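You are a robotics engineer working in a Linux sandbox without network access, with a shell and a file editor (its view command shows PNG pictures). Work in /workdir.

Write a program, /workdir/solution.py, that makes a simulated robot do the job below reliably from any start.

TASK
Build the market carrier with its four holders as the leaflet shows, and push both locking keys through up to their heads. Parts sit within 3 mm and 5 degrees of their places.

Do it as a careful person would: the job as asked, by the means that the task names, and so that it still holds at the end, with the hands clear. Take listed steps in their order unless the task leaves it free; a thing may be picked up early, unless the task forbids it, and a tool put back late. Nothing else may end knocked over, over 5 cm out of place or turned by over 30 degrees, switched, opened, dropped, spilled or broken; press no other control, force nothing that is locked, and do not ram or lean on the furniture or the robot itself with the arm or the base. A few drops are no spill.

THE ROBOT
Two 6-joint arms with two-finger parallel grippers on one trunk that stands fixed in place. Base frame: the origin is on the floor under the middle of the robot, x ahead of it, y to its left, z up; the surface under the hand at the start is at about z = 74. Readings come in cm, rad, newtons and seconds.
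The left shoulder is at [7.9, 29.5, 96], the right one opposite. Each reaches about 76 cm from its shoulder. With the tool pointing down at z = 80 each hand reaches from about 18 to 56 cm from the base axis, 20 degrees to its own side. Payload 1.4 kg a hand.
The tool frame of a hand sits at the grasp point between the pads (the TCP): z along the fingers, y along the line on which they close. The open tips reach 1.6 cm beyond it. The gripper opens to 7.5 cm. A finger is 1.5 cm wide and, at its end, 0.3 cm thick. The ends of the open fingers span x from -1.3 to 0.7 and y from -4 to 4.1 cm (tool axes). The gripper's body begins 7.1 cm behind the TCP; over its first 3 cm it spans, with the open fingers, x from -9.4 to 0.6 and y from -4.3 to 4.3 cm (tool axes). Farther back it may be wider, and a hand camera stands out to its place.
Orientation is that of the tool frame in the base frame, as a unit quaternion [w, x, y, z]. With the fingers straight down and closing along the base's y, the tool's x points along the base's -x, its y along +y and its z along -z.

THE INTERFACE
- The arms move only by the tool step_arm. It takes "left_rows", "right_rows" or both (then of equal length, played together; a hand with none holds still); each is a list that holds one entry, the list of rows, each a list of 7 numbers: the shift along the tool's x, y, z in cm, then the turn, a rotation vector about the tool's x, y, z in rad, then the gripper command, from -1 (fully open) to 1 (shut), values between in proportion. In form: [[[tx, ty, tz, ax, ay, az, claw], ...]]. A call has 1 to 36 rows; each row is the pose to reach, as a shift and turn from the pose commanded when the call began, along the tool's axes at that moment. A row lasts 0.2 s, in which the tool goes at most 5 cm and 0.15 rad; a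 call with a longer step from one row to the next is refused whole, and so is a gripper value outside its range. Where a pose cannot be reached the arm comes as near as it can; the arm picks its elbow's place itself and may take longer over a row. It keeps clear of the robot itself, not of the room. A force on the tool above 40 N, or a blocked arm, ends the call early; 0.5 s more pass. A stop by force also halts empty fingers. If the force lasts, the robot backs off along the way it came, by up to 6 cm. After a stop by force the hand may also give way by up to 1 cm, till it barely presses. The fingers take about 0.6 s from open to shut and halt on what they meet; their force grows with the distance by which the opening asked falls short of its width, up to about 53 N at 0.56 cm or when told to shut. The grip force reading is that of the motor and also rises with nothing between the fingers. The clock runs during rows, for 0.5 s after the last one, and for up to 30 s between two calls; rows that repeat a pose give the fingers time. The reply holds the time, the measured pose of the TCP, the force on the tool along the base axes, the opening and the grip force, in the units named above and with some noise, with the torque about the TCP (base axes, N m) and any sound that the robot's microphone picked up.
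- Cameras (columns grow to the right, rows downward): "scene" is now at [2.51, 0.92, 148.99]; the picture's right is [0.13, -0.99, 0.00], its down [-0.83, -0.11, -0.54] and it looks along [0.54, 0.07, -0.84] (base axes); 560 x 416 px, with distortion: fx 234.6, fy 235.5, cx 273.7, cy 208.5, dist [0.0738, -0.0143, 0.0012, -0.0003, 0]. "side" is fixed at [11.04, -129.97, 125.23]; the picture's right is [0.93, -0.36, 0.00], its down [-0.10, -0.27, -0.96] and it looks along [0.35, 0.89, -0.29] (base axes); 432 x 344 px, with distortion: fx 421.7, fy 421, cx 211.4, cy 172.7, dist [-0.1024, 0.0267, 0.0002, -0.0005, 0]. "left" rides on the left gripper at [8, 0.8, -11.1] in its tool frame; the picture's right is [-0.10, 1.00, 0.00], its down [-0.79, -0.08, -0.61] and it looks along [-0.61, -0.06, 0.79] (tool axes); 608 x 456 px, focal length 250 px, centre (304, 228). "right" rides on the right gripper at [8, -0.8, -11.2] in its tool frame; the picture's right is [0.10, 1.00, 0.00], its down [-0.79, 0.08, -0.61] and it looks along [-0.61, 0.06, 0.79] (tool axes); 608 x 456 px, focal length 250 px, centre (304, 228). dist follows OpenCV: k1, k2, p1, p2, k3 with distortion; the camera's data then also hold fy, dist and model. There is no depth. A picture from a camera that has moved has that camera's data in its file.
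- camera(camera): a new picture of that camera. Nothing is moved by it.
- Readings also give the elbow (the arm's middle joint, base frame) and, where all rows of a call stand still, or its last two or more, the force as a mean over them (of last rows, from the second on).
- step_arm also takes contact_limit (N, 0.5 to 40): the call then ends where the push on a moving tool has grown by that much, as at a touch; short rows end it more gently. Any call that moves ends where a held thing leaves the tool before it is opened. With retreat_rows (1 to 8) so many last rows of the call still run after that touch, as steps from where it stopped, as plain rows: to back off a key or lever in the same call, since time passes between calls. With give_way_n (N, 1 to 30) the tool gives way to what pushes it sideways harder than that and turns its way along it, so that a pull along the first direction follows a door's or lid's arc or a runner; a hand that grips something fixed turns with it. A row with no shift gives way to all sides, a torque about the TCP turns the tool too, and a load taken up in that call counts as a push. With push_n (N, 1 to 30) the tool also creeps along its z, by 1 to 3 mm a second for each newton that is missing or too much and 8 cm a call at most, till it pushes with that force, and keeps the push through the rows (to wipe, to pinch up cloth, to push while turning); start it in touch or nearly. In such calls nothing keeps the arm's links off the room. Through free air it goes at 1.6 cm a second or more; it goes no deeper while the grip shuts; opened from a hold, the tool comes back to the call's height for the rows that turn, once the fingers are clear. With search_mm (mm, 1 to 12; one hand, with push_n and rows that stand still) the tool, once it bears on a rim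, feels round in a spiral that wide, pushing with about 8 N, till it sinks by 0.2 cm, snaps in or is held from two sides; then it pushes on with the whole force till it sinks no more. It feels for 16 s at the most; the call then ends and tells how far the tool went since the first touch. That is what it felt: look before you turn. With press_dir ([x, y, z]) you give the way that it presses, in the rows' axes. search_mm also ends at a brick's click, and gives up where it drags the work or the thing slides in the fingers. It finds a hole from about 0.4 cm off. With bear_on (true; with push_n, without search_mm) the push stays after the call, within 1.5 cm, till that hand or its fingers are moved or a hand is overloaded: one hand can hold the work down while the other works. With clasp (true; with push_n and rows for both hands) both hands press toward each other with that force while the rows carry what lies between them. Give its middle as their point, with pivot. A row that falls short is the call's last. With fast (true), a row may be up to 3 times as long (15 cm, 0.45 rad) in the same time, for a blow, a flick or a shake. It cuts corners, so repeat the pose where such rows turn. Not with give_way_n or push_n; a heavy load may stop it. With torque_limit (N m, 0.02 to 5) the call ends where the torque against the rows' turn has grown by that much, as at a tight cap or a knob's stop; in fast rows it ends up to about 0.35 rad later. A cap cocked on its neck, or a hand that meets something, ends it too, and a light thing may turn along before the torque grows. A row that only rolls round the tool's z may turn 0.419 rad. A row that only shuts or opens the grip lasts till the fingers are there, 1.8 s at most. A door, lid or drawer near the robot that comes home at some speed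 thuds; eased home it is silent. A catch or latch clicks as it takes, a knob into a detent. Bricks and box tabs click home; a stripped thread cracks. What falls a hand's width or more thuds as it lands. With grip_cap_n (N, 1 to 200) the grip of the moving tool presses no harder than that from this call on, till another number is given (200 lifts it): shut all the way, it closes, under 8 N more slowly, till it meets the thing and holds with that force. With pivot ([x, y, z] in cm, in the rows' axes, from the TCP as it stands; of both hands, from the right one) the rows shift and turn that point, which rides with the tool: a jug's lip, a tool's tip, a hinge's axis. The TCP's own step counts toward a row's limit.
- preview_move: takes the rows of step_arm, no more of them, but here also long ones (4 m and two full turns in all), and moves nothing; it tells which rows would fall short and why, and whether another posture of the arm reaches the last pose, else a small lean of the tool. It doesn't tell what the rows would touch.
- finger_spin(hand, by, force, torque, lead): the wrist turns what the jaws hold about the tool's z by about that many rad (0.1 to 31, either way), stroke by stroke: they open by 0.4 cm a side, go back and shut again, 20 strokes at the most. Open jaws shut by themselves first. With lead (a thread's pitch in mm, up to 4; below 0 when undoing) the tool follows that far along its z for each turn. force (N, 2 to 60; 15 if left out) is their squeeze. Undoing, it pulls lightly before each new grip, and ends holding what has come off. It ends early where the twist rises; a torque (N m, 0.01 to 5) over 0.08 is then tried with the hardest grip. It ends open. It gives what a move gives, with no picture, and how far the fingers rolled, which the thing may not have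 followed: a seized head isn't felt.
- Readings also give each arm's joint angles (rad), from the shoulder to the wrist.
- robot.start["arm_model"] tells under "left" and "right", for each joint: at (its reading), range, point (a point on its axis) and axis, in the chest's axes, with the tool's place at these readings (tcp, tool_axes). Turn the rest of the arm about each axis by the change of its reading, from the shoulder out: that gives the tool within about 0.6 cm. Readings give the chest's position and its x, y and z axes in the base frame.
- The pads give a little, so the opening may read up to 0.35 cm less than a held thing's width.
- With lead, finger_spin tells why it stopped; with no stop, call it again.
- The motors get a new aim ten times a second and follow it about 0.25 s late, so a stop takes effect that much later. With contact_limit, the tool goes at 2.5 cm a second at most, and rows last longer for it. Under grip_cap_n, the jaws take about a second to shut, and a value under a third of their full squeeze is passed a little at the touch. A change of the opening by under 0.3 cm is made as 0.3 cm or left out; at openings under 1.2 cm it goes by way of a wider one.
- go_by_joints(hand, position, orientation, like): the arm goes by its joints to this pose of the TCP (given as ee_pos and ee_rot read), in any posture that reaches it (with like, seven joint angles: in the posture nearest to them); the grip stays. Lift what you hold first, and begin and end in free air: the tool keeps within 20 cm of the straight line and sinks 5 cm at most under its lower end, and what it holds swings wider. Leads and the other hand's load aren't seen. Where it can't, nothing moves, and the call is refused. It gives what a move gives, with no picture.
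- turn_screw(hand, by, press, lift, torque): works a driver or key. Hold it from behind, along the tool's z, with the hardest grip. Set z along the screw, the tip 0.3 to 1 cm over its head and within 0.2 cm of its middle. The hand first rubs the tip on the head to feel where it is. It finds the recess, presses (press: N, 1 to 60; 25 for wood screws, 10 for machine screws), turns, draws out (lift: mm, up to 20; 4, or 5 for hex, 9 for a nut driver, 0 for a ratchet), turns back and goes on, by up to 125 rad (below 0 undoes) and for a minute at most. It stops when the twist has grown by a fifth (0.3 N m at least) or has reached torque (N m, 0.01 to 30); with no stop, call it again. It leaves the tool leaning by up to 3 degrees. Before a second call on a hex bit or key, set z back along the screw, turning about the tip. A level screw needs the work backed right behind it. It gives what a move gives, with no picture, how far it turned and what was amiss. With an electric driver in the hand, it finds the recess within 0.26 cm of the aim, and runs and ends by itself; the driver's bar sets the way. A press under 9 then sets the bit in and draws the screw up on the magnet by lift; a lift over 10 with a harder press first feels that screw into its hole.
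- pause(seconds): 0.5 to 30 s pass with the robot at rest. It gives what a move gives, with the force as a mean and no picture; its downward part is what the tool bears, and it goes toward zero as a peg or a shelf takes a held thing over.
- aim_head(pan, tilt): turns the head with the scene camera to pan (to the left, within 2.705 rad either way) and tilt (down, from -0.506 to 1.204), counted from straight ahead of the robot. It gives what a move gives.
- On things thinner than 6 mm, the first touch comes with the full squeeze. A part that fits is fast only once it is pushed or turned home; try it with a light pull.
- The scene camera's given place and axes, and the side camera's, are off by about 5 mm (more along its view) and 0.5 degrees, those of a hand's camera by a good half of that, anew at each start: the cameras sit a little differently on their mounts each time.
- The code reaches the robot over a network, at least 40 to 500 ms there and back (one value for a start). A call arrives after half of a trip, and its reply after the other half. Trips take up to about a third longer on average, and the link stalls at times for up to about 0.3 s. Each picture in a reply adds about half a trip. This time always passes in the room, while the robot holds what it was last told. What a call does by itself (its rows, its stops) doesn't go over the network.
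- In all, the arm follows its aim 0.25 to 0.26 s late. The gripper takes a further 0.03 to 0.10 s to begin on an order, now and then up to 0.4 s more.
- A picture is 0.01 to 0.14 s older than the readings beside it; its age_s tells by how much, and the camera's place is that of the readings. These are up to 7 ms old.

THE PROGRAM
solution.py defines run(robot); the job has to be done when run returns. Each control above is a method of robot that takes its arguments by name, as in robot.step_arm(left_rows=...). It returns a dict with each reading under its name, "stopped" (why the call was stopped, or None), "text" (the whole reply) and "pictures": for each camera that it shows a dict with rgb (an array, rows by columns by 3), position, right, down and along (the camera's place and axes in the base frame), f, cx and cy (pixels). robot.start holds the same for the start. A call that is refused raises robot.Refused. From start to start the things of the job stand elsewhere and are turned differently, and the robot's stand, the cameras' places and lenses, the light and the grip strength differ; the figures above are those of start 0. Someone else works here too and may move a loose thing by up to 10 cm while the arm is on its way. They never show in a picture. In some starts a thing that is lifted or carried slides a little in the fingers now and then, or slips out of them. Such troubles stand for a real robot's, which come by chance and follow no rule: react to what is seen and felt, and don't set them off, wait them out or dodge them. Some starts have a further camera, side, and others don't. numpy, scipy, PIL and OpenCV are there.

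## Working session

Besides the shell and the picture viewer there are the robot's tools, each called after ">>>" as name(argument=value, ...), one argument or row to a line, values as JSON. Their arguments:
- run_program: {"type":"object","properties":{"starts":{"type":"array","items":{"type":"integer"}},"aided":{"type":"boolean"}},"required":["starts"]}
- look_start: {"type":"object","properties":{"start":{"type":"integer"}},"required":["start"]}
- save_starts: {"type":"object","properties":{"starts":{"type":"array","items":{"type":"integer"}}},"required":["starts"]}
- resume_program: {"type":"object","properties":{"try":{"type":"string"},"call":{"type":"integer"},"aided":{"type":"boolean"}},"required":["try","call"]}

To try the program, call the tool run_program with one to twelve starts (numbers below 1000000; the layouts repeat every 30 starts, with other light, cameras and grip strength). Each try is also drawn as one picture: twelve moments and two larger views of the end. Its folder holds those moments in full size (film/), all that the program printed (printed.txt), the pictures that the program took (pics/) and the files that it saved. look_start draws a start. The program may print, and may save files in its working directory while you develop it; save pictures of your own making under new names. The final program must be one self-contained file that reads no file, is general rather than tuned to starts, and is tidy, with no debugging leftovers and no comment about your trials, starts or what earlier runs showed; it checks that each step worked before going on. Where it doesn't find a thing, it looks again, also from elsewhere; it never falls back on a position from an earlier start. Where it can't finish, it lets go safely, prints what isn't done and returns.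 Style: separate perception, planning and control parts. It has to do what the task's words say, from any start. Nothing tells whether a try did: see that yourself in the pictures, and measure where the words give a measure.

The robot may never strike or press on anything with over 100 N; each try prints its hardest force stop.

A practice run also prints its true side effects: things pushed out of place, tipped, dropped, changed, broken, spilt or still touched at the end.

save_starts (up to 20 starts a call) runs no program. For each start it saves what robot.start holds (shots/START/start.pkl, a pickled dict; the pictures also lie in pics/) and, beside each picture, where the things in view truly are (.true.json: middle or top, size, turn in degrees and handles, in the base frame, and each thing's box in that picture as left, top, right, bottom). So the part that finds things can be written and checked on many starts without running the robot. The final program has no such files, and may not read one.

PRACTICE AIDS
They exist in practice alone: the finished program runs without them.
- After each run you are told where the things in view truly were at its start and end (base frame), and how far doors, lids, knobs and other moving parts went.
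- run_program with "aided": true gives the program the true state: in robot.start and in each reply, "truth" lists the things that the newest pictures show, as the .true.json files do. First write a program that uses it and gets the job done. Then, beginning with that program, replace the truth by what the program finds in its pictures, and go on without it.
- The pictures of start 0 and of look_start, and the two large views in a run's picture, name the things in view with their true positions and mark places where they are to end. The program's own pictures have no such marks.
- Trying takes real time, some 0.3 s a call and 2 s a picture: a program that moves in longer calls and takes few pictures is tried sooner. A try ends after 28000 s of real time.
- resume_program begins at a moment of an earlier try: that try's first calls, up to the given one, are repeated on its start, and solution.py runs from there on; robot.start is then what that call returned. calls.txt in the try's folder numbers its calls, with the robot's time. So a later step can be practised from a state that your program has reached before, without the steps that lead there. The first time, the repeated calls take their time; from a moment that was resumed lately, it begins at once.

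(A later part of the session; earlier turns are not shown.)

```bash
cd /workdir && sed -i '2i import time' p4.py && python3 cat.py dev.py && (timeout 500 python3 p4.py 0 3 12 20 > p4a.txt 2>&1 &) ; (cd /workdir; timeout 500 python3 p4.py 2 9 14 26 > p4b.txt 2>&1 &) ; cd /workdir; cat src/a_geometry.py src/b_arm.py src/c0_shape.py src/c1_kit.py
```

```text
"""Builds the market carrier from its kit with two arms and their cameras.

Lengths are in cm and angles in rad. Poses are 4 x 4 matrices in the base frame.
The sections are: geometry, the arm's model, the parts' shapes, perception, planning,
control, and the job itself.
"""
import contextlib
import dataclasses
import functools
import itertools

import cv2
import numpy as np
from scipy.spatial import ConvexHull
from scipy.spatial.transform import Rotation

# ======================================================================================
# Geometry
# ======================================================================================

EYE = np.eye(4)
UP = np.array([0.0, 0.0, 1.0])


def pose(rot=None, pos=(0, 0, 0)):
    out = np.eye(4)
    if rot is not None:
        out[:3, :3] = rot
    out[:3, 3] = pos
    return out


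def shift(x=0.0, y=0.0, z=0.0):
    return pose(pos=(x, y, z))


def turn(axis, angle, pos=(0, 0, 0)):
    """Pose(s) at pos, turned by angle about coordinate axis 0, 1 or 2."""
    angle = np.asarray(angle, float)
    out = np.zeros(angle.shape + (4, 4))
    i, j = (axis + 1) % 3, (axis + 2) % 3
    out[..., axis, axis] = out[..., 3, 3] = 1
    out[..., i, i] = out[..., j, j] = np.cos(angle)
    out[..., j, i] = np.sin(angle)
    out[..., i, j] = -out[..., j, i]
    out[..., :3, 3] = pos
    return out


def inverse(T):
    out = np.zeros_like(T)
    out[..., :3, :3] = np.swapaxes(T[..., :3, :3], -1, -2)
    out[..., :3, 3] = -(out[..., :3, :3] @ T[..., :3, 3:])[..., 0]
    out[..., 3, 3] = 1
    return out


def apply(T, points):
    """Points (n, 3) moved by one pose or by each of a stack of poses."""
    points = np.asarray(points, float)
    if points.ndim == 1:
        return T[..., :3, :3] @ points + T[..., :3, 3]
    return points @ np.swapaxes(T[..., :3, :3], -1, -2) + T[..., None, :3, 3]


def from_vector(v):
    """Pose(s) from a shift and a rotation vector."""
    v = np.asarray(v, float)
    out = turn(2, np.zeros(v.shape[:-1]), v[..., :3])
    out[..., :3, :3] = Rotation.from_rotvec(v[..., 3:]).as_matrix()
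    return out


def to_vector(T):
    return np.concatenate([T[..., :3, 3], Rotation.from_matrix(T[..., :3, :3]).as_rotvec()], -1)


def separation(A, B):
    """Distance and angle between two poses."""
    v = to_vector(inverse(A) @ B)
    return np.linalg.norm(v[:3]), np.linalg.norm(v[3:])


def blend(A, B, t):
    return A @ from_vector(np.multiply.outer(t, to_vector(inverse(A) @ B)))


def lines(stops, step):
    """Poses about a step apart on straight lines through the stops, from beyond the first."""
    out = []
    for A, B in zip(stops, stops[1:]):
        distance, angle = separation(A, B)
        count = int(max(distance, 15 * angle) / step) + 1
        out += list(blend(A, B, np.arange(1, count + 1) / count))
    return np.array(out)


def adjoint(T):
    """Maps a small motion given in the axes of T to the outer frame."""
    out = np.zeros((6, 6))
    out[:3, :3] = out[3:, 3:] = T[:3, :3]
    out[:3, 3:] = np.cross(T[:3, 3], T[:3, :3], axisb=0, axisc=0)
    return out


def unit(v):
    v = np.asarray(v, float)
    return v / (np.linalg.norm(v, axis=-1, keepdims=True) + 1e-12)


def heading(T):
    return np.arctan2(T[1, 0], T[0, 0])


def wrap(angle, period=2 * np.pi):
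    return (angle + period / 2) % period - period / 2


# ======================================================================================
# The arm's model
# ======================================================================================

SIDE = {"left": 1, "right": -1}
OTHER = {"left": "right", "right": "left"}
Q_LOW = np.array([-2.583, -1.536, 0.40, -1.536, 0.035, -2.059])
Q_HIGH = np.array([3.019, 2.059, 3.054, 1.536, 3.107, 2.059])
FULL_GAP = 7.5
TOOL_DOWN = pose(np.diag([-1.0, 1.0, -1.0]))


def link_poses(side, q):
    """Nominal poses of upper arm, forearm, wrist and tool for joint angles (..., 6)."""
    q = np.asarray(q, float)
    upper = turn(2, -side * q[..., 0], (6, 30 * side, 96)) @ turn(1, q[..., 1], (2, 0, 0))
    fore = upper @ turn(1, q[..., 2], (0, 0, 26.4))
    wrist = fore @ turn(1, q[..., 3], (-6, 0, 24.5))
    tool = (wrist @ turn(0, -side * (q[..., 4] - np.pi / 2), (0, 0, 7.4))
            @ turn(2, -side * q[..., 5]) @ shift(4.4, 0, 16.65))
    return upper, fore, wrist, tool


def joint_angles(side, T):
    """Nominal joint angles for tool poses (..., 4, 4); NaN where out of reach."""
    w = apply(T, (-4.4, 0, -16.65)) - (6, 30 * side, 96)
    azimuth = np.arctan2(w[..., 1], w[..., 0])
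    local = turn(2, -azimuth) @ T
    pitch = (np.arctan2(local[..., 0, 2], local[..., 2, 2]) + 0.5) % (2 * np.pi) - 0.5
    swing = np.arcsin(np.clip(-local[..., 1, 2], -1, 1))
    out = np.hypot(w[..., 0], w[..., 1]) - 2 - 7.4 * np.sin(pitch)
    up = w[..., 2] - 7.4 * np.cos(pitch)
    a, b, crank = 26.4, np.hypot(24.5, 6), np.arctan2(6, 24.5)
    cosine = (out ** 2 + up ** 2 - a * a - b * b) / (2 * a * b)
    bend = np.arccos(np.where(np.abs(cosine) <= 1.03, np.clip(cosine, -1, 1), np.nan))
    shoulder = np.arctan2(out, up) - np.arctan2(b * np.sin(bend), a + b * np.cos(bend))
    rest = turn(0, -swing) @ turn(1, -pitch) @ local
    roll = np.arctan2(rest[..., 1, 0], rest[..., 0, 0])
    return np.stack([-side * azimuth, shoulder, bend + crank, pitch - shoulder - bend - crank,
                     np.pi / 2 - side * swing, -side * roll], -1)


def limit_margin(q):
    """How far the joints are from their nearest end; negative where out of reach."""
    return np.nan_to_num(np.minimum(q - Q_LOW, Q_HIGH - q).min(-1), nan=-1.0)


LEVERS = np.array([55.0, 55.0, 45.0, 28.0, 22.0, 14.0])


def travel(a, b):
    """About how far (cm) the hand's outermost points go between two postures."""
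    return np.linalg.norm((np.asarray(b) - a) * LEVERS, axis=-1)


def gravity_torques(q):
    """Approximate torques (N m) that the arm's weight puts on its joints."""
    pitch = q[..., 1] + q[..., 2] + q[..., 3]
    swing = q[..., 4] - np.pi / 2
    wrist = (0.95 + 0.45 * np.cos(swing)) * np.sin(pitch)
    elbow = wrist + 4.6 * np.sin(q[..., 1] + q[..., 2] - 0.27)
    shoulder = elbow + 8.0 * np.sin(q[..., 1])
    zero = np.zeros_like(pitch)
    return np.stack([zero, shoulder, elbow, wrist, 0.45 * np.sin(swing) * np.cos(pitch), zero], -1)


def joint_twists(side, q):
    """The tool's nominal motion in the base frame (rows) for each joint (columns)."""
    upper, fore, wrist, tool = link_poses(side, q)
    foot, centre = np.broadcast_to(shift(6, 30 * side), upper.shape), wrist @ shift(z=7.4)
    points = np.stack([T[..., :3, 3] for T in (foot, upper, fore, wrist, centre, centre)], -1)
    axes = np.stack([-side * foot[..., :3, 2], *[upper[..., :3, 1]] * 3, -side * wrist[..., :3, 0], -side * tool[..., :3, 2]], -1)
    return np.concatenate([np.cross(points, axes, axis=-2), axes], -2)


class ArmModel:
    """Where an arm truly is for given motor angles.

    The errors are a shift and turn of the whole arm, the joints' zeros, their sag under load,
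    their play, the camera's seat on the hand, and a small rest that drifts with the posture.
    The first acts through the joints, by MOST_BEND at the most, and so fades near full stretch.
    Perception estimates them as the work goes on.
    """

    WHOLE, ZERO, SAG, PLAY, SEAT, DRIFT = (slice(i, i + 6) for i in range(0, 36, 6))
    MOST_BEND = 0.11
    SPREAD = np.r_[0.8, 0.7, 0.5, 0.012, 0.016, 0.018,
                   0.015, 0.015, 0.015, 0.035, 0.035, 0.06,
                   1e-6, 0.002, 0.002, 0.012, 0.015, 1e-6,
                   [0.001] * 6,
                   0.25, 0.25, 0.25, 0.004, 0.004, 0.004,
                   0.0014, 0.0012, 0.0014, 0.0016, 0.0016, 0.0018]

    def __init__(self, hand, camera_seat):
        self.side = SIDE[hand]
        self.nominal_seat = camera_seat
        self.to_base = adjoint(shift(6, 30 * self.side, 90))
        self.errors = np.zeros(36)
        self.errors[self.PLAY] = (-0.002, -0.001, 0, 0, 0, 0)

    def bend(self, q, drive, errors):
        """True less motor angles; drive is the side, -1 to 1, on which each joint's play is taken up."""
        twists = joint_twists(self.side, np.clip(np.nan_to_num(q), Q_LOW, Q_HIGH))
        motion = np.broadcast_arrays(errors[..., self.WHOLE] @ self.to_base.T, q)[0]
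        whole = np.linalg.solve(twists, motion[..., None])[..., 0]
        whole /= (1 + ((whole / self.MOST_BEND) ** 20).max(-1, keepdims=True)) ** 0.05
        whole[..., 0] += self.side * errors[..., 5]
        return (whole + errors[..., self.ZERO] + errors[..., self.DRIFT] + errors[..., self.PLAY] * drive
                + errors[..., self.SAG] * gravity_torques(q))

    def seat(self):
        """The camera's pose in the tool frame."""
        return self.nominal_seat @ from_vector(self.errors[self.SEAT])

    def links(self, q, drive=0.0):
        return link_poses(self.side, q + self.bend(q, drive, self.errors))

    def tool(self, q, drive=0.0):
        return self.links(q, drive)[3]

    def solve(self, T, drive=0.0):
        """Motor angles that put the tool truly at T."""
        true = joint_angles(self.side, T)
        q, near = true.copy(), limit_margin(true) > -0.25
        drive = np.broadcast_to(drive, q.shape)[near]
        for _ in range(4):
            q[near] = true[near] - self.bend(q[near], drive, self.errors)
        return q

    def twists(self, q):
        """The tool's motion in the base frame (rows) for each joint's (columns)."""
        return to_vector(self.tool(q + 1e-5 * np.eye(6)) @ inverse(self.tool(q))).T * 1e5

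    def sensitivity(self, q, drive):
        """The tool's motion in the base frame (rows) for each of the errors (columns)."""
        bends = self.bend(q, drive, self.errors + 1e-5 * np.eye(37, 36))
        return joint_twists(self.side, q + bends[36]) @ (bends[:36] - bends[36]).T * 1e5


PAD_MIDDLE = np.array([-0.25, 0.0, 0.8])

# A finger's outline: at each z of the tool, the x of its back edge and its thickness.
FINGER_OUTLINE = np.array([(1.42, -0.9, 0.36), (1.0, -1.1, 0.42), (0.5, -1.35, 0.5),
                           (-0.1, -1.7, 0.66), (-0.9, -2.2, 0.9), (-1.9, -2.8, 1.3),
                           (-3.1, -3.8, 1.8), (-4.5, -5.6, 2.3), (-6.1, -8.9, 2.6)])


def finger_spheres():
    """Spheres (x, y, z, radius) that fill the +y finger, with its pad at y = 0."""
    out = []
    for z, back, thick in FINGER_OUTLINE:
        radius = thick / 2
        first, last = 0.65 - radius, back + radius - 0.1
        for x in np.linspace(first, last, int((first - last) / max(1.3 * radius, 0.4)) + 2):
            out.append((x, radius, z, radius))
    return np.array(out)


FINGER = finger_spheres()
PALM = np.array([(x, y, -8.3, 1.7) for x in (-0.9, -3.2, -5.6, -7.9) for y in (-3.2, -1.1, 1.1, 3.2)]
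                + [(-4.4, 0, z, 3.3) for z in (-11.5, -14, -16.5)]
                + [(-7.3, y, -10.6, 1.7) for y in (-1.5, 1.5)]
                + [(x, 0, -12.0, 1.0) for x in (0, 1.6, 3.2, 4.8, 6.4)]
                + [(8.9, 0, -12.2, 2.4)])
LIMB_SPHERES = [np.array([(0, 0, z, 4.6) for z in (12, 17, 22)] + [(0, 0, 26.4, 5.6)]),
                np.array([(-6, 0, z, 3.7) for z in (2, 6, 10, 14, 18, 21)] + [(-6, 0, 24.5, 4.8)]),
                np.array([(0, 0, 7.4, 3.7), (-6.5, 0, 7.4, 4.2), (-4, 0, 3, 4.0)])]


def hand_spheres(gap):
    """Spheres of the hand in the tool frame, the fingers first."""
    finger = FINGER + (0, gap / 2, 0, 0)
    return np.vstack([finger, finger * (1, -1, 1, 1), PALM])


# ======================================================================================
# The parts' shapes
# ======================================================================================

def both(half, middle=0.0):
    return middle - half, middle + half


def cuboid(x, y, z):
    return np.array(list(itertools.product(x, y, z)), float)


def frustum(low_half, low, high_half, high):
    return np.vstack([cuboid(both(low_half[0]), both(low_half[1]), [low]),
                      cuboid(both(high_half[0]), both(high_half[1]), [high])])


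def carved(bounds, holes):
    """Cuboids that together make up a cuboid less the holes; all are given by their bounds."""
    pieces = [np.array(bounds, float)]
    for hole in np.array(holes, float):
        whole, pieces = pieces, []
        for piece in whole:
            if np.any(piece[:, 0] >= hole[:, 1]) or np.any(piece[:, 1] <= hole[:, 0]):
                pieces.append(piece)
                continue
            for axis, end in itertools.product((2, 1, 0), (0, 1)):
                if piece[axis, 0] < hole[axis, end] < piece[axis, 1]:
                    pieces.append(piece.copy())
                    pieces[-1][axis, 1 - end] = piece[axis, end] = hole[axis, end]
    return [cuboid(*piece) for piece in pieces]


def faces(corners):
    """Planes (normal, offset) of the corners' convex hull, with the normals pointing out."""
    planes = ConvexHull(corners).equations
    same = np.abs(planes[:, None] - planes).max(2) < 1e-4
    return planes[same.argmax(1) == np.arange(len(planes))]


class Solid:
    """A body made of convex pieces, each given by its corners."""

    def __init__(self, pieces):
        self.pieces = pieces
        planes = [faces(corners) for corners in pieces]
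        most = max(len(p) for p in planes)
        self.planes = np.array([np.resize(p, (most, 4)) for p in planes], np.float32)
        self.bounds = np.array([(corners.min(0), corners.max(0)) for corners in pieces])
        self.corners = np.vstack(pieces)
        self.low, self.high = self.corners.min(0), self.corners.max(0)
        self.middle = (self.low + self.high) / 2
        self.radius = np.linalg.norm(self.high - self.middle)

    def heights(self, points):
        return np.moveaxis(self.planes[..., :3] @ points.T.astype(np.float32), -1, 0) + self.planes[..., 3]

    def distance(self, points):
        """About how far the points lie outside; negative inside."""
        beyond = np.maximum(self.bounds[:, 0] - points[:, None], points[:, None] - self.bounds[:, 1])
        from_bounds = np.linalg.norm(np.maximum(beyond, 0), axis=2) + np.minimum(beyond.max(2), 0)
        return np.maximum(self.heights(points).max(2), from_bounds).min(1)

    def entry(self, eye, points, margin=-0.01):
        """The share of each way from the eye to a point at which it enters the grown body, or inf."""
        rays = points - eye
        along = np.clip(rays @ (self.middle - eye) / (rays * rays).sum(1), 0, 1)
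        near = np.linalg.norm(eye + along[:, None] * rays - self.middle, axis=1) < self.radius + 2 * abs(margin)
        out = np.full(len(points), np.inf)
        if near.any():
            first, last = self.heights(eye[None]) - margin, self.heights(points[near]) - margin
            rise = last - first
            crossing = -first / np.where(rise == 0, 1e-9, rise)
            enter = np.maximum(np.where(rise < 0, crossing, 0).max(2), 0)
            leave = np.minimum(np.where(rise >= 0, crossing, 1).min(2), 1)
            out[near] = np.where(enter < leave, enter, np.inf).min(1)
        return out

    def creases(self, step):
        """Points along the body's edges, and the edges' directions there."""
        points, directions = [], []
        for corners in self.pieces:
            planes = faces(corners)
            on = np.abs(corners @ planes[:, :3].T + planes[:, 3]) < 1e-3
            for i, j in itertools.combinations(range(len(corners)), 2):
                length = np.linalg.norm(corners[j] - corners[i])
                if (on[i] & on[j]).sum() >= 2 and length > 0.25:
                    count = int(length / step) + 1
                    t = 0.5 + (np.arange(count) + 0.5 - count / 2) / count * (length - 0.15) / length
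                    points.append(corners[i] + t[:, None] * (corners[j] - corners[i]))
                    directions.append(np.tile((corners[j] - corners[i]) / length, (count, 1)))
        points, directions = np.vstack(points), np.vstack(directions)
        across = unit(np.cross(directions, (0.31, 0.53, 0.79)))
        filled = np.mean([self.distance(points + 0.02 * (np.cos(a) * across + np.sin(a) * np.cross(directions, across))) < 0
                          for a in np.arange(36) * np.pi / 18], 0)
        keep = (np.abs(filled - 0.5) > 0.06) & (filled < 0.92)
        return points[keep], directions[keep]
def span(x0, x1, y0, y1, z0, z1):
    """A box as (pose, half sizes) from its bounds."""
    low, high = np.array([x0, y0, z0], float), np.array([x1, y1, z1], float)
    return pose(pos=(low + high) / 2), (high - low) / 2


def box_around(corners):
    return span(*np.c_[corners.min(0), corners.max(0)].ravel())


def box_solid(boxes):
    return Solid([apply(T, cuboid(*map(both, half))) for T, half in boxes])


def spread_out(points, count):
    """Indices of so many of the points, each as far as can be from those before it."""
    distances = np.linalg.norm(points - points.mean(0), axis=1)
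    chosen = [distances.argmin()]
    distances = np.full(len(points), np.inf)
    for _ in range(min(count, len(points)) - 1):
        distances = np.minimum(distances, np.linalg.norm(points - points[chosen[-1]], axis=1))
        chosen.append(distances.argmax())
    return np.array(chosen)


HALF_TURN = turn(2, np.pi)
ON_SIDE, ON_HEAD, ON_END = turn(0, np.pi / 2), turn(0, np.pi), turn(1, -np.pi / 2)


class Shape(Solid):
    """A kind of part: its edges to see it by, and its bulk to keep clear of.

    A part stands on z = 0 of its own frame. Falls are the other ways in which it can lie.
    """

    def __init__(self, pieces, falls=(), boxes=None, twins=(EYE, HALF_TURN)):
        super().__init__(pieces)
        self.twins = twins
        self.boxes = boxes or [box_around(self.corners)]
        self.edges, self.directions = self.creases(min(0.45, self.radius / 14))
        picks = np.random.default_rng(0).uniform(self.low, self.high, (3000, 3))
        depths = self.distance(picks)
        self.weight = 0.006 * np.prod(self.high - self.low) * (depths < 0).mean()
        inner = picks[depths < 0.5 * depths.min()]
        self.inner = inner[spread_out(inner, 30)]
        outline = self.edges[spread_out(self.edges, int(8 * self.radius) + 20)]
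        self.spheres = np.c_[outline, np.full(len(outline), 0.15)]
        self.rests = [self.laid(T) for T in (EYE, *falls)]
        self.stable = [T for T in self.rests if self.steadiness(T) > 0.13]

    def laid(self, T):
        """The pose T, lifted so that the part touches z = 0."""
        return shift(z=-apply(T, self.corners)[:, 2].min()) @ T

    def steadiness(self, T):
        """The half width of the foot on which the part stands in the pose T, over the height of its middle."""
        corners = apply(T, self.corners)
        return np.ptp(corners[corners[:, 2] < 0.05, :2], axis=0).min() / 2 / apply(T, self.middle)[2]

    def at_rest(self, T, level):
        """The pose nearest to T in which the part rests on a surface at this height."""
        rest = max((r @ twin for r in self.rests for twin in self.twins), key=lambda r: r[2, :3] @ T[2, :3])
        out = turn(2, heading(T @ inverse(rest)), (0, 0, level)) @ rest
        out[:2, 3] += (apply(T, self.middle) - apply(out, self.middle))[:2]
        return out


CORNERS = list(itertools.product((-1, 1), (-1, 1)))
FLOOR_TOP, SEAT_U, SEAT_V, MORTISE_U, GROOVE_V = 1.8, 5.6, 5.0, 11.8, 9.4
RACK_SLOT_STEP, RACK_CARD = 4.2, (-14.8, 6.3, 1.4)


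def floor_pieces():
    grooves = [(both(10.675), both(0.425, k * GROOVE_V), (1.0, 3)) for k in (-1, 0, 1)]
    sockets = [(both(1.535, i * SEAT_U), both(1.535, j * SEAT_V), (0.75, 3)) for i, j in CORNERS]
    mortises = [(both(0.735, i * MORTISE_U), both(1.53), (0.5, 3)) for i in (-1, 1)]
    return carved((both(13.7), both(10.8), (0, FLOOR_TOP)), grooves + sockets + mortises)


def rack_pieces():
    slots = [(both(10.78), both(0.475, k * RACK_SLOT_STEP), (1.0, 3)) for k in range(4)]
    mortises = [(both(1.58, x), both(0.78, -5.6), (1.2, 3)) for x in (-4.0, 6.1)]
    card = (both(0.16, RACK_CARD[0]), both(3.15, RACK_CARD[1]), (RACK_CARD[2], 3))
    return carved(((-16.5, 12.1), (-7.8, 14.6), (0, 2.4)), slots + mortises + [card])


def holder_half(z):
    """Outer half length and half width of a holder at this height."""
    return np.array([3.53 + 0.081 * z, 3.09 + 0.061 * z])


def holder_pieces():
    """Four tapering walls, each with a notch in its top and bottom edge."""
    wall, top, pieces = 0.71, 15.8, []
    for axis, inset, notches in [(1, 0.0, [(1.7, 1.2, 2.95, 0.0), (2.66, 14.5, 4.19, top)]),
                                 (0, wall, [(0.9, 1.5, 2.2, 0.0), (1.65, 14.7, 2.98, top)])]:
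        def end(z):
            return holder_half(z)[1 - axis] - inset, z

        outlines = [[(k * end(z)[0], z) for k in (-1, 1) for _, z, _, _ in notches]]
        outlines += [[(k * s, z) for s, z in [(s0, z0), end(z0), end(z1), (s1, z1)]]
                     for k in (-1, 1) for s0, z0, s1, z1 in notches]
        for side, outline in itertools.product((-1, 1), outlines):
            corners = np.array([(side * (holder_half(z)[axis] - d), s, z) for s, z in outline for d in (0, wall)])
            pieces.append(corners[:, [axis, 1 - axis, 2]])
    return pieces


def upright_pieces():
    tenon = carved((both(0.7), both(1.0), (19.0, 22.38)), [(both(1), both(0.44), both(0.45, 21.1))])
    return [cuboid(both(0.7), both(1.5), (0, 1.22)), cuboid(both(0.7), both(2.3), (1.22, 19.0)),
            *tenon, frustum((0.7, 1.0), 22.38, (0.5, 0.8), 22.7)]


def key_pieces():
    return [cuboid((-1.95, 0), both(0.8), (0, 1.8)), cuboid((0, 2.45), both(0.4), (0, 0.8)),
            np.vstack([cuboid([2.45], both(0.4), (0, 0.8)), cuboid([2.85], both(0.25), both(0.25, 0.4))])]


def bar_pieces():
    holes = [(both(0.755, i * MORTISE_U), both(1.05), (-1, 3)) for i in (-1, 1)]
    return carved((both(14.3), both(1.7), (0, 1.6)), holes + [(both(3.05), both(0.137), (0.6, 3))])


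FLOOR = Shape(floor_pieces())
RACK = Shape(rack_pieces(), twins=(EYE,))
BLOCK = Shape([cuboid(both(1.5), both(1.5), (0, 1.0)), cuboid(both(2.65), both(2.2), (1.0, 2.84)),
               frustum((2.65, 2.2), 2.84, (2.4, 1.95), 3.2)], [ON_HEAD, ON_SIDE, ON_END])
LONG = Shape(carved((both(10.6), both(0.375), (0, 4.8)), [(both(0.45), both(1), (2.8, 6))]), [ON_SIDE, ON_HEAD])
CROSS = Shape(carved((both(10.7), both(0.37), (0, 4.0)),
                     [(both(0.45, k * GROOVE_V), both(1), (-1, 2.0)) for k in (-1, 0, 1)]), [ON_SIDE, ON_HEAD])
HOLDER = Shape(holder_pieces(), [turn(0, np.pi / 2 - 0.061), turn(1, np.pi / 2 - 0.081), ON_HEAD],
               [span(-a, a, -b, b, z - 3.95, z) for z in (3.95, 7.9, 11.85, 15.8) for a, b in [holder_half(z)]])
UPRIGHT = Shape(upright_pieces(), [ON_END, ON_SIDE],
                [span(-0.7, 0.7, -2.3, 2.3, 0, 19.0), span(-0.7, 0.7, -1.0, 1.0, 19.0, 22.7)])
BAR = Shape(bar_pieces(), [ON_HEAD, ON_SIDE])
KEY = Shape(key_pieces(), [ON_SIDE, inverse(ON_SIDE), ON_HEAD, ON_END],
            [span(-1.95, 0, -0.8, 0.8, 0, 1.8), span(0, 2.85, -0.4, 0.4, 0, 0.8)], twins=(EYE,))
CARD = Shape([cuboid(both(3.0), both(0.1), (0, 5.0))], [ON_SIDE], twins=(EYE,))

TABLE_HALF = np.array([35.0, 55.0])
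TABLE = Shape([cuboid(*map(both, TABLE_HALF), (-0.3, 0))])
LEAFLET = Shape([np.vstack([cuboid((x, x + 0.15), both(21.2), [z]) for x, z in ((0, 0.35), (15.1, 26.55))])],
                boxes=[(turn(1, 0.523, (7.9, 0, 13.3)), np.array([1.0, 22.0, 16.0])), span(5, 19, -22, 22, 0, 9)])

# What stands in the rack at the start, and where.
RACK_LOAD = [(CROSS, shift(0, 0, 1.0)), *[(LONG, shift(0, k * RACK_SLOT_STEP, 1.0)) for k in (1, 2, 3)],
             (CARD, turn(2, -np.pi / 2, RACK_CARD))]
FULL_RACK = Shape(RACK.pieces + [apply(T, c) for shape, T in RACK_LOAD[:4] for c in shape.pieces], twins=(EYE,))

# The robot's own bulk.
TRUNK = [span(-16, 16.2, -42.5, 42.5, 79, 85.7), span(0, 12.5, 24, 36, 85, 101),
         span(0, 12.5, -36, -24, 85, 101), span(-5, 4, -4.5, 4.5, 85, 160)]
LIMB_BOXES = [[span(-5, 5, -5, 5, 0, 31.5)], [span(-10.5, -1.5, -4.6, 4.6, -3, 29)],
              [span(-10.5, 4, -4, 4, -3, 11.5)],
              [span(-9.6, 1, -6.5, 6.5, -11, -4), span(-4, 1, -5.3, 5.3, -4, 1.7),
               span(-7.6, -1.2, -3.2, 3.2, -17, -11), span(-1.2, 11.2, -2.2, 2.2, -14.4, -10)]]
TRUNK_SOLID = box_solid(TRUNK[:3])
LIMB_SOLIDS = [box_solid(boxes) for boxes in LIMB_BOXES[:3]]
PALM_SOLID = box_solid([span(-9.6, 0.8, -5.2, 5.2, -11, -6.4), LIMB_BOXES[3][2]])
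CAMERA_SOLID = box_solid(LIMB_BOXES[3][3:])
FINGER_SOLIDS = {side: Solid([np.vstack([cuboid((back - 0.1, 0.65), (0, side * thick), [z + 0.2 * (z > 1.2) - 0.6 * (z < -6)])
                                         for z, back, thick in FINGER_OUTLINE[[i, j]]])
                              for i, j in ((0, 3), (3, 5), (5, 7), (7, 8))]) for side in (-1, 1)}
```

```bash
cd /workdir && cat src/d0_vision.py src/d1_scene.py
```

```text
# ======================================================================================
# Perception: pictures and the fit of a shape's edges to them
# ======================================================================================

class Picture:
    """One picture, its lens, and how both arms stood: {hand: (angles, drive, gap)}."""

    BINS = 8

    def __init__(self, camera, data, postures):
        self.camera, self.postures = camera, postures
        self.rgb = np.asarray(data["rgb"])
        self.size = self.rgb.shape[1::-1]
        self.focal = float(data["f"]), float(data.get("fy", data["f"]))
        self.centre = float(data["cx"]) - 0.5, float(data["cy"]) - 0.5
        self.lens = [float(k) for k in data.get("dist", [0] * 5)]
        left, _, right = np.linalg.svd(np.c_[data["right"], data["down"], data["along"]])
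        self.pose = self.given = pose(left @ right, data["position"])

    def project(self, points):
        """Pixels of points in the camera's frame."""
        scale = 1 / np.maximum(points[..., 2], 0.5)
        x, y = points[..., 0] * scale, points[..., 1] * scale
        if any(self.lens):
            k1, k2, p1, p2, _ = self.lens
            r2 = np.minimum(x * x + y * y, 3.0)
            gain = 1 + k1 * r2 + k2 * r2 * r2 + 2 * p1 * y + 2 * p2 * x
            x, y = x * gain + p2 * r2, y * gain + p1 * r2
        return np.stack([x * self.focal[0] + self.centre[0], y * self.focal[1] + self.centre[1]], -1)

    def rays(self, pixels):
        """Points at depth 1 that show at these pixels."""
        matrix = np.array([[self.focal[0], 0, self.centre[0]], [0, self.focal[1], self.centre[1]], [0, 0, 1]])
        flat = cv2.undistortPoints(np.asarray(pixels, float).reshape(-1, 1, 2), matrix, np.array(self.lens))[:, 0]
        return np.c_[flat, np.ones(len(flat))]

    def within(self, pixels, border=4):
        x, y = pixels[..., 0], pixels[..., 1]
        return (x >= border) & (y >= border) & (x < self.size[0] - border) & (y < self.size[1] - border)

    def cells(self, pixels):
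        """Rows and columns nearest to the pixels."""
        return tuple(np.clip((pixels[..., k] + 0.5).astype(np.int32), 0, self.size[k] - 1) for k in (1, 0))

    def colour(self):
        return self.rgb.astype(np.float32)

    def warmth(self):
        """Above about 0.1 on wood, and below about 0.04 on the table; glare counts as wood."""
        soft = cv2.GaussianBlur(self.colour, (0, 0), 1.0)
        warmth = (soft[..., 0] - soft[..., 2]) / (soft[..., 0] + soft[..., 2] + 10)
        return np.where(soft[..., 0] > 200, np.maximum(warmth, 0.1), warmth)

    def edge_distances(self):
        """For each direction of an edge's normal, every pixel's distance from such an edge."""
        level = np.log(cv2.GaussianBlur(self.colour, (0, 0), 0.9) + 14)
        gx, gy = (cv2.Sobel(level, cv2.CV_32F, *axes, scale=0.125) for axes in ((1, 0), (0, 1)))
        xx, xy, yy = (gx * gx).sum(2), (gx * gy).sum(2), (gy * gy).sum(2)
        strength, angle = np.sqrt(xx + yy), 0.5 * np.arctan2(2 * xy, xx - yy)
        columns, rows = np.meshgrid(*map(np.arange, self.size))
        ridge = strength > 0.055
        for way in (-1, 1):
            ridge &= strength >= cv2.remap(strength, np.float32(columns + way * np.cos(angle)),
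                                           np.float32(rows + way * np.sin(angle)), cv2.INTER_LINEAR)
        maps = [cv2.distanceTransform(np.uint8(~ridge | (np.abs(wrap(angle - k * np.pi / self.BINS, np.pi)) > 0.36)),
                                      cv2.DIST_L2, 3) for k in range(self.BINS)]
        return np.uint8(np.minimum(np.array(maps) * 8, 255))

    def nearness(self, pixels, tangents, blur):
        """From 0 to 1: how near each pixel is to an edge that runs along its tangent."""
        bins = np.round(np.arctan2(tangents[..., 0], -tangents[..., 1]) * self.BINS / np.pi).astype(int) % self.BINS
        table = np.exp(-0.5 * (np.arange(256) / 8 / blur) ** 2)
        return table[self.edge_distances[(bins, *self.cells(pixels))]]

    def edge_offsets(self, pixels, normals, reach):
        """How far along its normal from each pixel an edge lies, and how clear (0 to 1) that is."""
        steps = np.arange(-reach - 1.5, reach + 1.6, 0.5)
        line = pixels[:, None] + steps[:, None] * normals[:, None]
        tangents = normals[:, None, ::-1] * (1, -1)
        profile = np.mean([cv2.remap(self.colour, np.float32(line + side * tangents), None, cv2.INTER_CUBIC,
                                     borderMode=cv2.BORDER_REPLICATE) for side in (-1.5, -0.5, 0.5, 1.5)], 0)
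        slope = np.linalg.norm(profile[:, 2:] - profile[:, :-2], axis=2)
        contrast = (slope / (profile[:, 1:-1].mean(2) + 15))[:, 1:-1]
        before, here, after, steps = slope[:, :-2], slope[:, 1:-1], slope[:, 2:], steps[2:-2]
        merit = ((here > before) & (here >= after)) * np.minimum(contrast, 0.25) * np.exp(-1.4 * (steps / reach) ** 2)
        best = np.arange(len(pixels)), merit.argmax(1)
        bend = np.minimum(before[best] - 2 * here[best] + after[best], -1e-6)
        offsets = steps[best[1]] + np.clip(0.25 * (before[best] - after[best]) / bend, -0.5, 0.5)
        return offsets, (merit[best] > 0) * np.clip((contrast[best] - 0.045) / 0.08, 0, 1)


def hidden(eye, points, screens):
    """Which points the screens, each (solid, pose, margin), hide from the eye."""
    out = np.zeros(len(points), bool)
    for solid, T, margin in screens:
        if out.all():
            break
        back = inverse(T)
        out[~out] = np.isfinite(solid.entry(apply(back, eye), apply(back, points[~out]), margin))
    return out


class Sight:
    """The edge points of a shape at pose T that a picture from a camera at pose C should show."""

    SPACING = 5.0

    def __init__(self, picture, C, shape, T, screens):
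        self.picture, self.relative = picture, inverse(C) @ T
        self.points, self.directions = shape.edges, shape.directions
        pixels, tangents = self.traced(EYE)
        deep = apply(self.relative, self.points)[:, 2]
        chosen = np.flatnonzero(picture.within(pixels) & (deep > 2)
                                & (np.linalg.norm(tangents, axis=1) > 0.25 * picture.focal[0] / np.maximum(deep, 3)))
        if len(chosen):
            chosen = chosen[~hidden(C[:3, 3], apply(T, self.points[chosen]), screens + [(shape, T, -0.01)])]
        lean = np.round(np.arctan2(tangents[chosen, 1], tangents[chosen, 0]) * 4 / np.pi) % 4
        cells = np.floor(pixels[chosen] / self.SPACING) @ (4, 4000) + lean
        chosen = chosen[np.unique(cells, return_index=True)[1]]
        self.points, self.directions = self.points[chosen], self.directions[chosen]
        self.inner = shape.inner[~hidden(C[:3, 3], apply(T, shape.inner), screens)] if len(chosen) else shape.inner[:0]

    def __len__(self):
        return len(self.points)

    def traced(self, motion, every=1):
        """Pixels and their tangents after one motion of the shape, or each of many."""
        T = self.relative @ motion
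        points = self.points[::every]
        pixels = self.picture.project(apply(T, points))
        return pixels, (self.picture.project(apply(T, points + 0.1 * self.directions[::every])) - pixels) * 10

    def scales(self):
        """Pixels to a centimetre at each point."""
        return self.picture.focal[0] / np.maximum(apply(self.relative, self.points)[:, 2], 2)

    def flow(self, motion):
        """How the pixels (n, 2, 6) move with a small further motion of the shape."""
        nudged = self.picture.project(apply(self.relative @ motion @ from_vector(1e-4 * np.eye(7, 6)), self.points))
        return np.moveaxis(nudged[:6] - nudged[6], 0, -1) * 1e4

    def likeness(self, motions, blur, every):
        pixels, tangents = self.traced(motions, every)
        return ((self.picture.nearness(pixels, tangents, blur) - 0.3) * self.picture.within(pixels)).sum(1)

    def measure(self, motion, reach):
        """Rows, offsets and weights of the equations that tie a further motion to the picture's edges."""
        pixels, tangents = self.traced(motion)
        normals = unit(tangents[:, ::-1] * (1, -1))
        offsets, weights = self.picture.edge_offsets(pixels, normals, reach)
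        return np.einsum("ni,nij->nj", normals, self.flow(motion)), offsets, weights * self.picture.within(pixels)

    def bare(self, motion):
        """For the points inside the shape: whether the picture shows the table there instead."""
        points = apply(self.relative @ motion, self.inner)
        pixels = self.picture.project(points[points[:, 2] > 3])
        return self.picture.warmth[self.picture.cells(pixels[self.picture.within(pixels)])] < 0.04


class Fit:
    """The motion of a shape, likely under the covariance, that best lays its edges on those in the sights."""

    PIXEL_NOISE, SHAPE_NOISE = 0.7, 0.05

    def __init__(self, sights, covariance, rng):
        self.sights, self.prior = sights, np.linalg.inv(covariance)
        self.count = sum(map(len, sights))
        fits = [self.refined(start) for start in self.starts(np.linalg.cholesky(covariance), rng)]
        _, self.motion, self.information, self.hits = max(fits, key=lambda fit: fit[0])
        self.surprise = self.motion @ self.prior @ self.motion
        self.share = self.hits / self.count
        bare = np.concatenate([s.bare(from_vector(self.motion)) for s in sights])
        self.bare = bare.sum() / (len(bare) + 2)

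    def starts(self, root, rng):
        """A few motions worth refining, from a random search that narrows down."""
        flow = np.vstack([s.flow(EYE).reshape(-1, 6) for s in self.sights]) @ root
        _, spreads, modes = np.linalg.svd(flow / np.sqrt(self.count), full_matrices=False)
        if spreads[0] < 0.9:
            return [np.zeros(6)]
        every, basis, free = self.count // 90 + 1, modes @ root.T, spreads > 0.4

        def best(draws, blur, count):
            merit = sum(s.likeness(from_vector(draws @ basis), blur, every) for s in self.sights)
            ranked = draws[np.argsort((draws ** 2).sum(1) * 0.4 - merit)[:300]]
            kept = []
            while len(ranked) and len(kept) < count:
                kept.append(ranked[0])
                ranked = ranked[np.linalg.norm((ranked - ranked[0]) * spreads, axis=1) > 1.3 * blur]
            return np.array(kept)

        count = int(np.clip(8 * np.prod(np.maximum(1, 0.9 * spreads)), 60, 9000))
        draws = np.vstack([np.zeros(6), 1.25 * free * rng.normal(size=(count, 6))])
        draws = best(draws, 3.5 if count > 2000 else 2.2, 3 + count // 600)
        for step, blur in ((2.5, 2.2), (1.3, 1.5), (0.7, 1.2))[0 if count > 500 else 1:]:
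            moves = free * np.minimum(0.6, step / (spreads + 1e-9)) * rng.normal(size=(len(draws), 50, 6))
            draws = best(np.vstack([draws, (draws[:, None] + moves).reshape(-1, 6)]), blur, max(2, len(draws) // 2))
        return draws[:3] @ basis

    def refined(self, motion):
        variances = self.PIXEL_NOISE ** 2 + np.concatenate([self.SHAPE_NOISE * s.scales() for s in self.sights]) ** 2
        for reach in (3.0, 2.0, 1.5):
            T = from_vector(motion)
            rows, offsets, clear = map(np.concatenate, zip(*[s.measure(T, reach) for s in self.sights]))
            step = np.zeros(6)
            for width in (0.45 * reach, 0.35 * reach, 0.3 * reach):
                misses = offsets - rows @ step
                weighted = rows.T * clear / (1 + (misses / width) ** 2) / variances
                information = weighted @ rows
                step = np.linalg.solve(information + self.prior, weighted @ offsets - self.prior @ motion)
            motion = to_vector(T @ from_vector(step))
        hits = clear @ np.exp(-0.5 * ((offsets - rows @ step) / 0.7) ** 2)
        return hits - 0.4 * motion @ self.prior @ motion, motion, information, hits
# ======================================================================================
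# Perception: one estimate of arms, cameras and parts together
# ======================================================================================

TABLE_TOP = 74.0


def lying(slide, spin):
    """Spreads of a thing that lies flat on something and is this uncertain in place and heading."""
    return np.array([slide, slide, 0.015, 0.002, 0.002, spin])


IN_RACK = np.array([0.1, 0.08, 0.02, 0.03, 0.03, 0.006])
SLIP = np.array([0.04, 0.003, 0.04, 0.002, 0.015, 0.002])


class Thing:
    """A part. It rides on its parent: a hand, another thing, or None for the table."""

    def __init__(self, name, shape, slot):
        self.name, self.shape, self.slot = name, shape, slot
        self.parent = self.local = None
        self.seen = self.missed = 0

    @property
    def known(self):
        return self.local is not None


class Scene:
    """A Kalman filter over the errors of both arms, the head camera and every part's pose."""

    SLOTS = {"left": slice(0, 36), "right": slice(36, 72), "scene": slice(72, 78)}
    SPREAD = np.r_[ArmModel.SPREAD, ArmModel.SPREAD, 0.5, 0.5, 0.9, [0.009] * 3, np.zeros(6 * 20)]

    def __init__(self, seats, postures):
        self.arms = {hand: ArmModel(hand, seats[hand]) for hand in SIDE}
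        self.head = np.zeros(6)
        self.postures = dict(postures)
        self.things, self.furniture = [], []
        self.rng = np.random.default_rng(1)
        self.covariance = np.diag(self.SPREAD ** 2)

    # ---- where things are, and how that depends on the errors

    def tool(self, hand, postures=None):
        return self.arms[hand].tool(*(postures or self.postures)[hand][:2])

    def pads(self, hand):
        return self.tool(hand) @ shift(*PAD_MIDDLE)

    def pose(self, item, postures=None):
        """The pose of a thing, of a hand, or of the base frame (None)."""
        if item is None:
            return EYE
        if item in SIDE:
            return self.tool(item, postures)
        return self.pose(item.parent, postures) @ item.local

    def sensitivity(self, item, postures=None):
        """The motion, in the base frame, of a thing or hand for each of the errors."""
        out = np.zeros((6, len(self.covariance)))
        if item in SIDE:
            out[:, self.SLOTS[item]] = self.arms[item].sensitivity(*(postures or self.postures)[item][:2])
        elif item is not None:
            out = self.sensitivity(item.parent, postures)
            out[:, item.slot] = adjoint(self.pose(item, postures))
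        return out

    def camera(self, picture):
        if picture.camera in SIDE:
            return self.tool(picture.camera, picture.postures) @ self.arms[picture.camera].seat()
        return picture.given @ from_vector(self.head)

    def camera_sensitivity(self, picture):
        slot, in_hand = self.SLOTS[picture.camera], picture.camera in SIDE
        out = self.sensitivity(picture.camera if in_hand else None, picture.postures)
        out[:, slot][:, ArmModel.SEAT if in_hand else slice(6)] = adjoint(self.camera(picture))
        return out

    def doubt(self, item, other, T):
        """Spreads of one item's pose against another's, at the pose T and along its axes."""
        rows = adjoint(inverse(T)) @ (self.sensitivity(item) - self.sensitivity(other))
        return np.sqrt(np.diag(rows @ self.covariance @ rows.T))

    def known(self, shape=None):
        return [t for t in self.things if t.known and shape in (None, t.shape)]

    def held(self, hand):
        return next((thing for thing in self.known() if thing.parent == hand), None)

    def robot_screens(self, picture):
        """The robot's own parts that can stand before a camera."""
        out = [(TRUNK_SOLID, EYE, 0.3)]
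        for hand, (q, drive, gap) in picture.postures.items():
            *limbs, tool = self.arms[hand].links(q, drive)
            own = hand == picture.camera
            out += [(solid, T, 0.0) for solid, T in zip(LIMB_SOLIDS, limbs)]
            out += [(FINGER_SOLIDS[side], tool @ shift(y=side * gap / 2), 0.13 if own else 0.3) for side in (-1, 1)]
            out += [(PALM_SOLID, tool, 0.0)] + ([] if own else [(CAMERA_SOLID, tool, 0.0)])
        return out

    def screens(self, picture):
        """For each known thing, and for the robot and the furniture under None: what it may hide."""
        out = {thing: [(thing.shape, self.pose(thing, picture.postures), -0.01)] for thing in self.known()}
        return {None: self.robot_screens(picture) + self.furniture, **out}

    # ---- changes

    def add(self, name, shape):
        first = 78 + 6 * len(self.things)
        self.things.append(Thing(name, shape, slice(first, first + 6)))
        return self.things[-1]

    def put(self, thing, parent, T, spreads, axes=None):
        """Start afresh on a thing: it rides on the parent, at the pose T in the base frame."""
        thing.parent, thing.local = parent, inverse(self.pose(parent)) @ T
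        thing.seen = thing.missed = 0
        self.covariance[thing.slot] = self.covariance[:, thing.slot] = 0
        self.loosen(thing, spreads, axes)

    def stir(self, thing, spreads, axes=None):
        """The covariance of a motion of the thing, about its origin and the base's axes unless others are given."""
        T, rows = self.pose(thing), np.zeros((len(self.covariance), 6))
        rows[thing.slot] = adjoint(inverse(T) @ (shift(*T[:3, 3]) if axes is None else axes)) * spreads
        return rows @ rows.T

    def loosen(self, thing, spreads, axes=None):
        self.covariance += self.stir(thing, spreads, axes)

    def mishap(self, thing, hands):
        """The covariance for when the thing was shifted, or one of these hands stands off its model."""
        if thing.parent in SIDE:
            out = self.stir(thing, 10 * SLIP, self.pads(thing.parent))
        elif thing.parent is None:
            out = self.stir(thing, lying(0.4, 0.3 / thing.shape.radius))
        else:
            extent = np.maximum(-thing.shape.low, thing.shape.high)
            spreads = np.r_[[0.25] * 3, 0.3 / np.sqrt(extent @ extent - extent ** 2)]
            wedged = thing.shape in (BLOCK, HOLDER) and thing.seen >= 2
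            out = self.stir(thing, spreads * (not wedged), self.pose(thing))
        for hand in hands:
            out[self.drift(hand), self.drift(hand)] += (3 * ArmModel.SPREAD[ArmModel.DRIFT]) ** 2
        return out

    def drift(self, hand):
        return np.arange(len(self.covariance))[self.SLOTS[hand]][ArmModel.DRIFT]

    def moved(self, postures):
        """The arms now stand so; their drift is forgotten as far as they have gone."""
        for hand, (q, _, _) in postures.items():
            before = self.postures[hand][0]
            kept = np.exp(-np.abs(q - before) / 0.1 - travel(q, before) / 40)
            drift = self.drift(hand)
            self.arms[hand].errors[ArmModel.DRIFT] *= kept
            self.covariance[drift] *= kept[:, None]
            self.covariance[:, drift] *= kept
            self.covariance[drift, drift] += (1 - kept ** 2) * ArmModel.SPREAD[ArmModel.DRIFT] ** 2
        self.postures = dict(postures)

    def correct(self, change):
        for hand, arm in self.arms.items():
            arm.errors += change[self.SLOTS[hand]]
        self.head += change[self.SLOTS["scene"]]
        for thing in self.known():
            thing.local = thing.local @ from_vector(change[thing.slot])

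    # ---- pictures

    def sight(self, picture, thing, screens):
        others = [s for owner, group in screens.items() if owner is not thing for s in group]
        return Sight(picture, self.camera(picture), thing.shape, self.pose(thing, picture.postures), others)

    def observe(self, picture, things=None):
        """Learn from a picture, and note in it the things that it showed and those that it should have."""
        screens = self.screens(picture)
        sights = {thing: self.sight(picture, thing, screens) for thing in things or self.known()}
        fits, misses = {}, []
        for thing in sorted(sights, key=lambda t: -len(sights[t])):
            sight = sights[thing]
            if len(sight) < 12:
                break
            unsure = [] if any(t.parent not in SIDE for t in fits) else list(SIDE.keys() & {picture.camera})
            fit = self.match(sight, thing, unsure)
            if fit and self.shifted(sight, fit) > 5:
                screens = self.screens(picture)
                sights = {t: self.sight(picture, t, screens) for t in sights}
                fit = self.match(sights[thing], thing, unsure) if len(sights[thing]) >= 12 else None
            if fit:
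                fits[thing] = fit
                thing.seen, thing.missed = thing.seen + 1, 0
            elif len(sight) >= 25:
                misses.append(thing)
                bare = sight.bare(EYE)
                thing.missed += bare.sum() > 0.4 * len(bare) + 2
        picture.pose, picture.fits, picture.misses = self.camera(picture), fits, misses

    def review(self, pictures):
        """Learn everything anew from these pictures, starting from the present estimate."""
        now = self.postures
        self.covariance = np.diag(self.SPREAD ** 2)
        for thing in self.known():
            self.loosen(thing, IN_RACK if thing.parent else lying(0.3, 0.3 / thing.shape.radius))
        for picture in pictures:
            self.moved(picture.postures)
            self.observe(picture)
        self.moved(now)

    @staticmethod
    def shifted(sight, fit):
        """How many pixels the fit moved the edges."""
        return np.linalg.norm(sight.traced(from_vector(fit.motion))[0] - sight.traced(EYE)[0], axis=1).mean()

    def match(self, sight, thing, unsure):
        """Fit one thing to a picture and, if it is there, update the estimate; a long step moves the mean only."""
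        picture = sight.picture
        T = self.pose(thing, picture.postures)
        sight.relative = inverse(self.camera(picture)) @ T
        rows = adjoint(inverse(T)) @ (self.sensitivity(thing, picture.postures) - self.camera_sensitivity(picture))
        middle = adjoint(shift(*sight.points.mean(0)))
        blur = np.linalg.norm(apply(sight.relative, sight.points.mean(0))) / picture.focal[0]
        noise = middle * np.r_[[0.01 + 0.12 * blur] * 3, [0.0008 + 0.12 * blur / thing.shape.radius] * 3]
        expected = rows @ self.covariance @ rows.T + noise @ noise.T
        fit = Fit([sight], expected, self.rng)
        if fit.share < 0.65 and len(sight) >= 25:
            mishap = self.mishap(thing, unsure)
            wider = expected + rows @ mishap @ rows.T
            other = Fit([sight], wider, self.rng)
            if other.share > max(0.55, fit.share + 0.15) and other.bare <= 0.25:
                fit, expected = other, wider
                self.covariance += mishap
        if fit.share < 0.42 + 2 / len(sight) or fit.bare > 0.25 or fit.surprise > 45:
            return None
        gain = self.covariance @ rows.T @ fit.prior
        self.correct(gain @ fit.motion)
        if self.shifted(sight, fit) <= 5:
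            self.covariance -= gain @ (expected - np.linalg.inv(fit.prior + fit.information)) @ gain.T
            self.covariance = (self.covariance + self.covariance.T) / 2
        return fit
```

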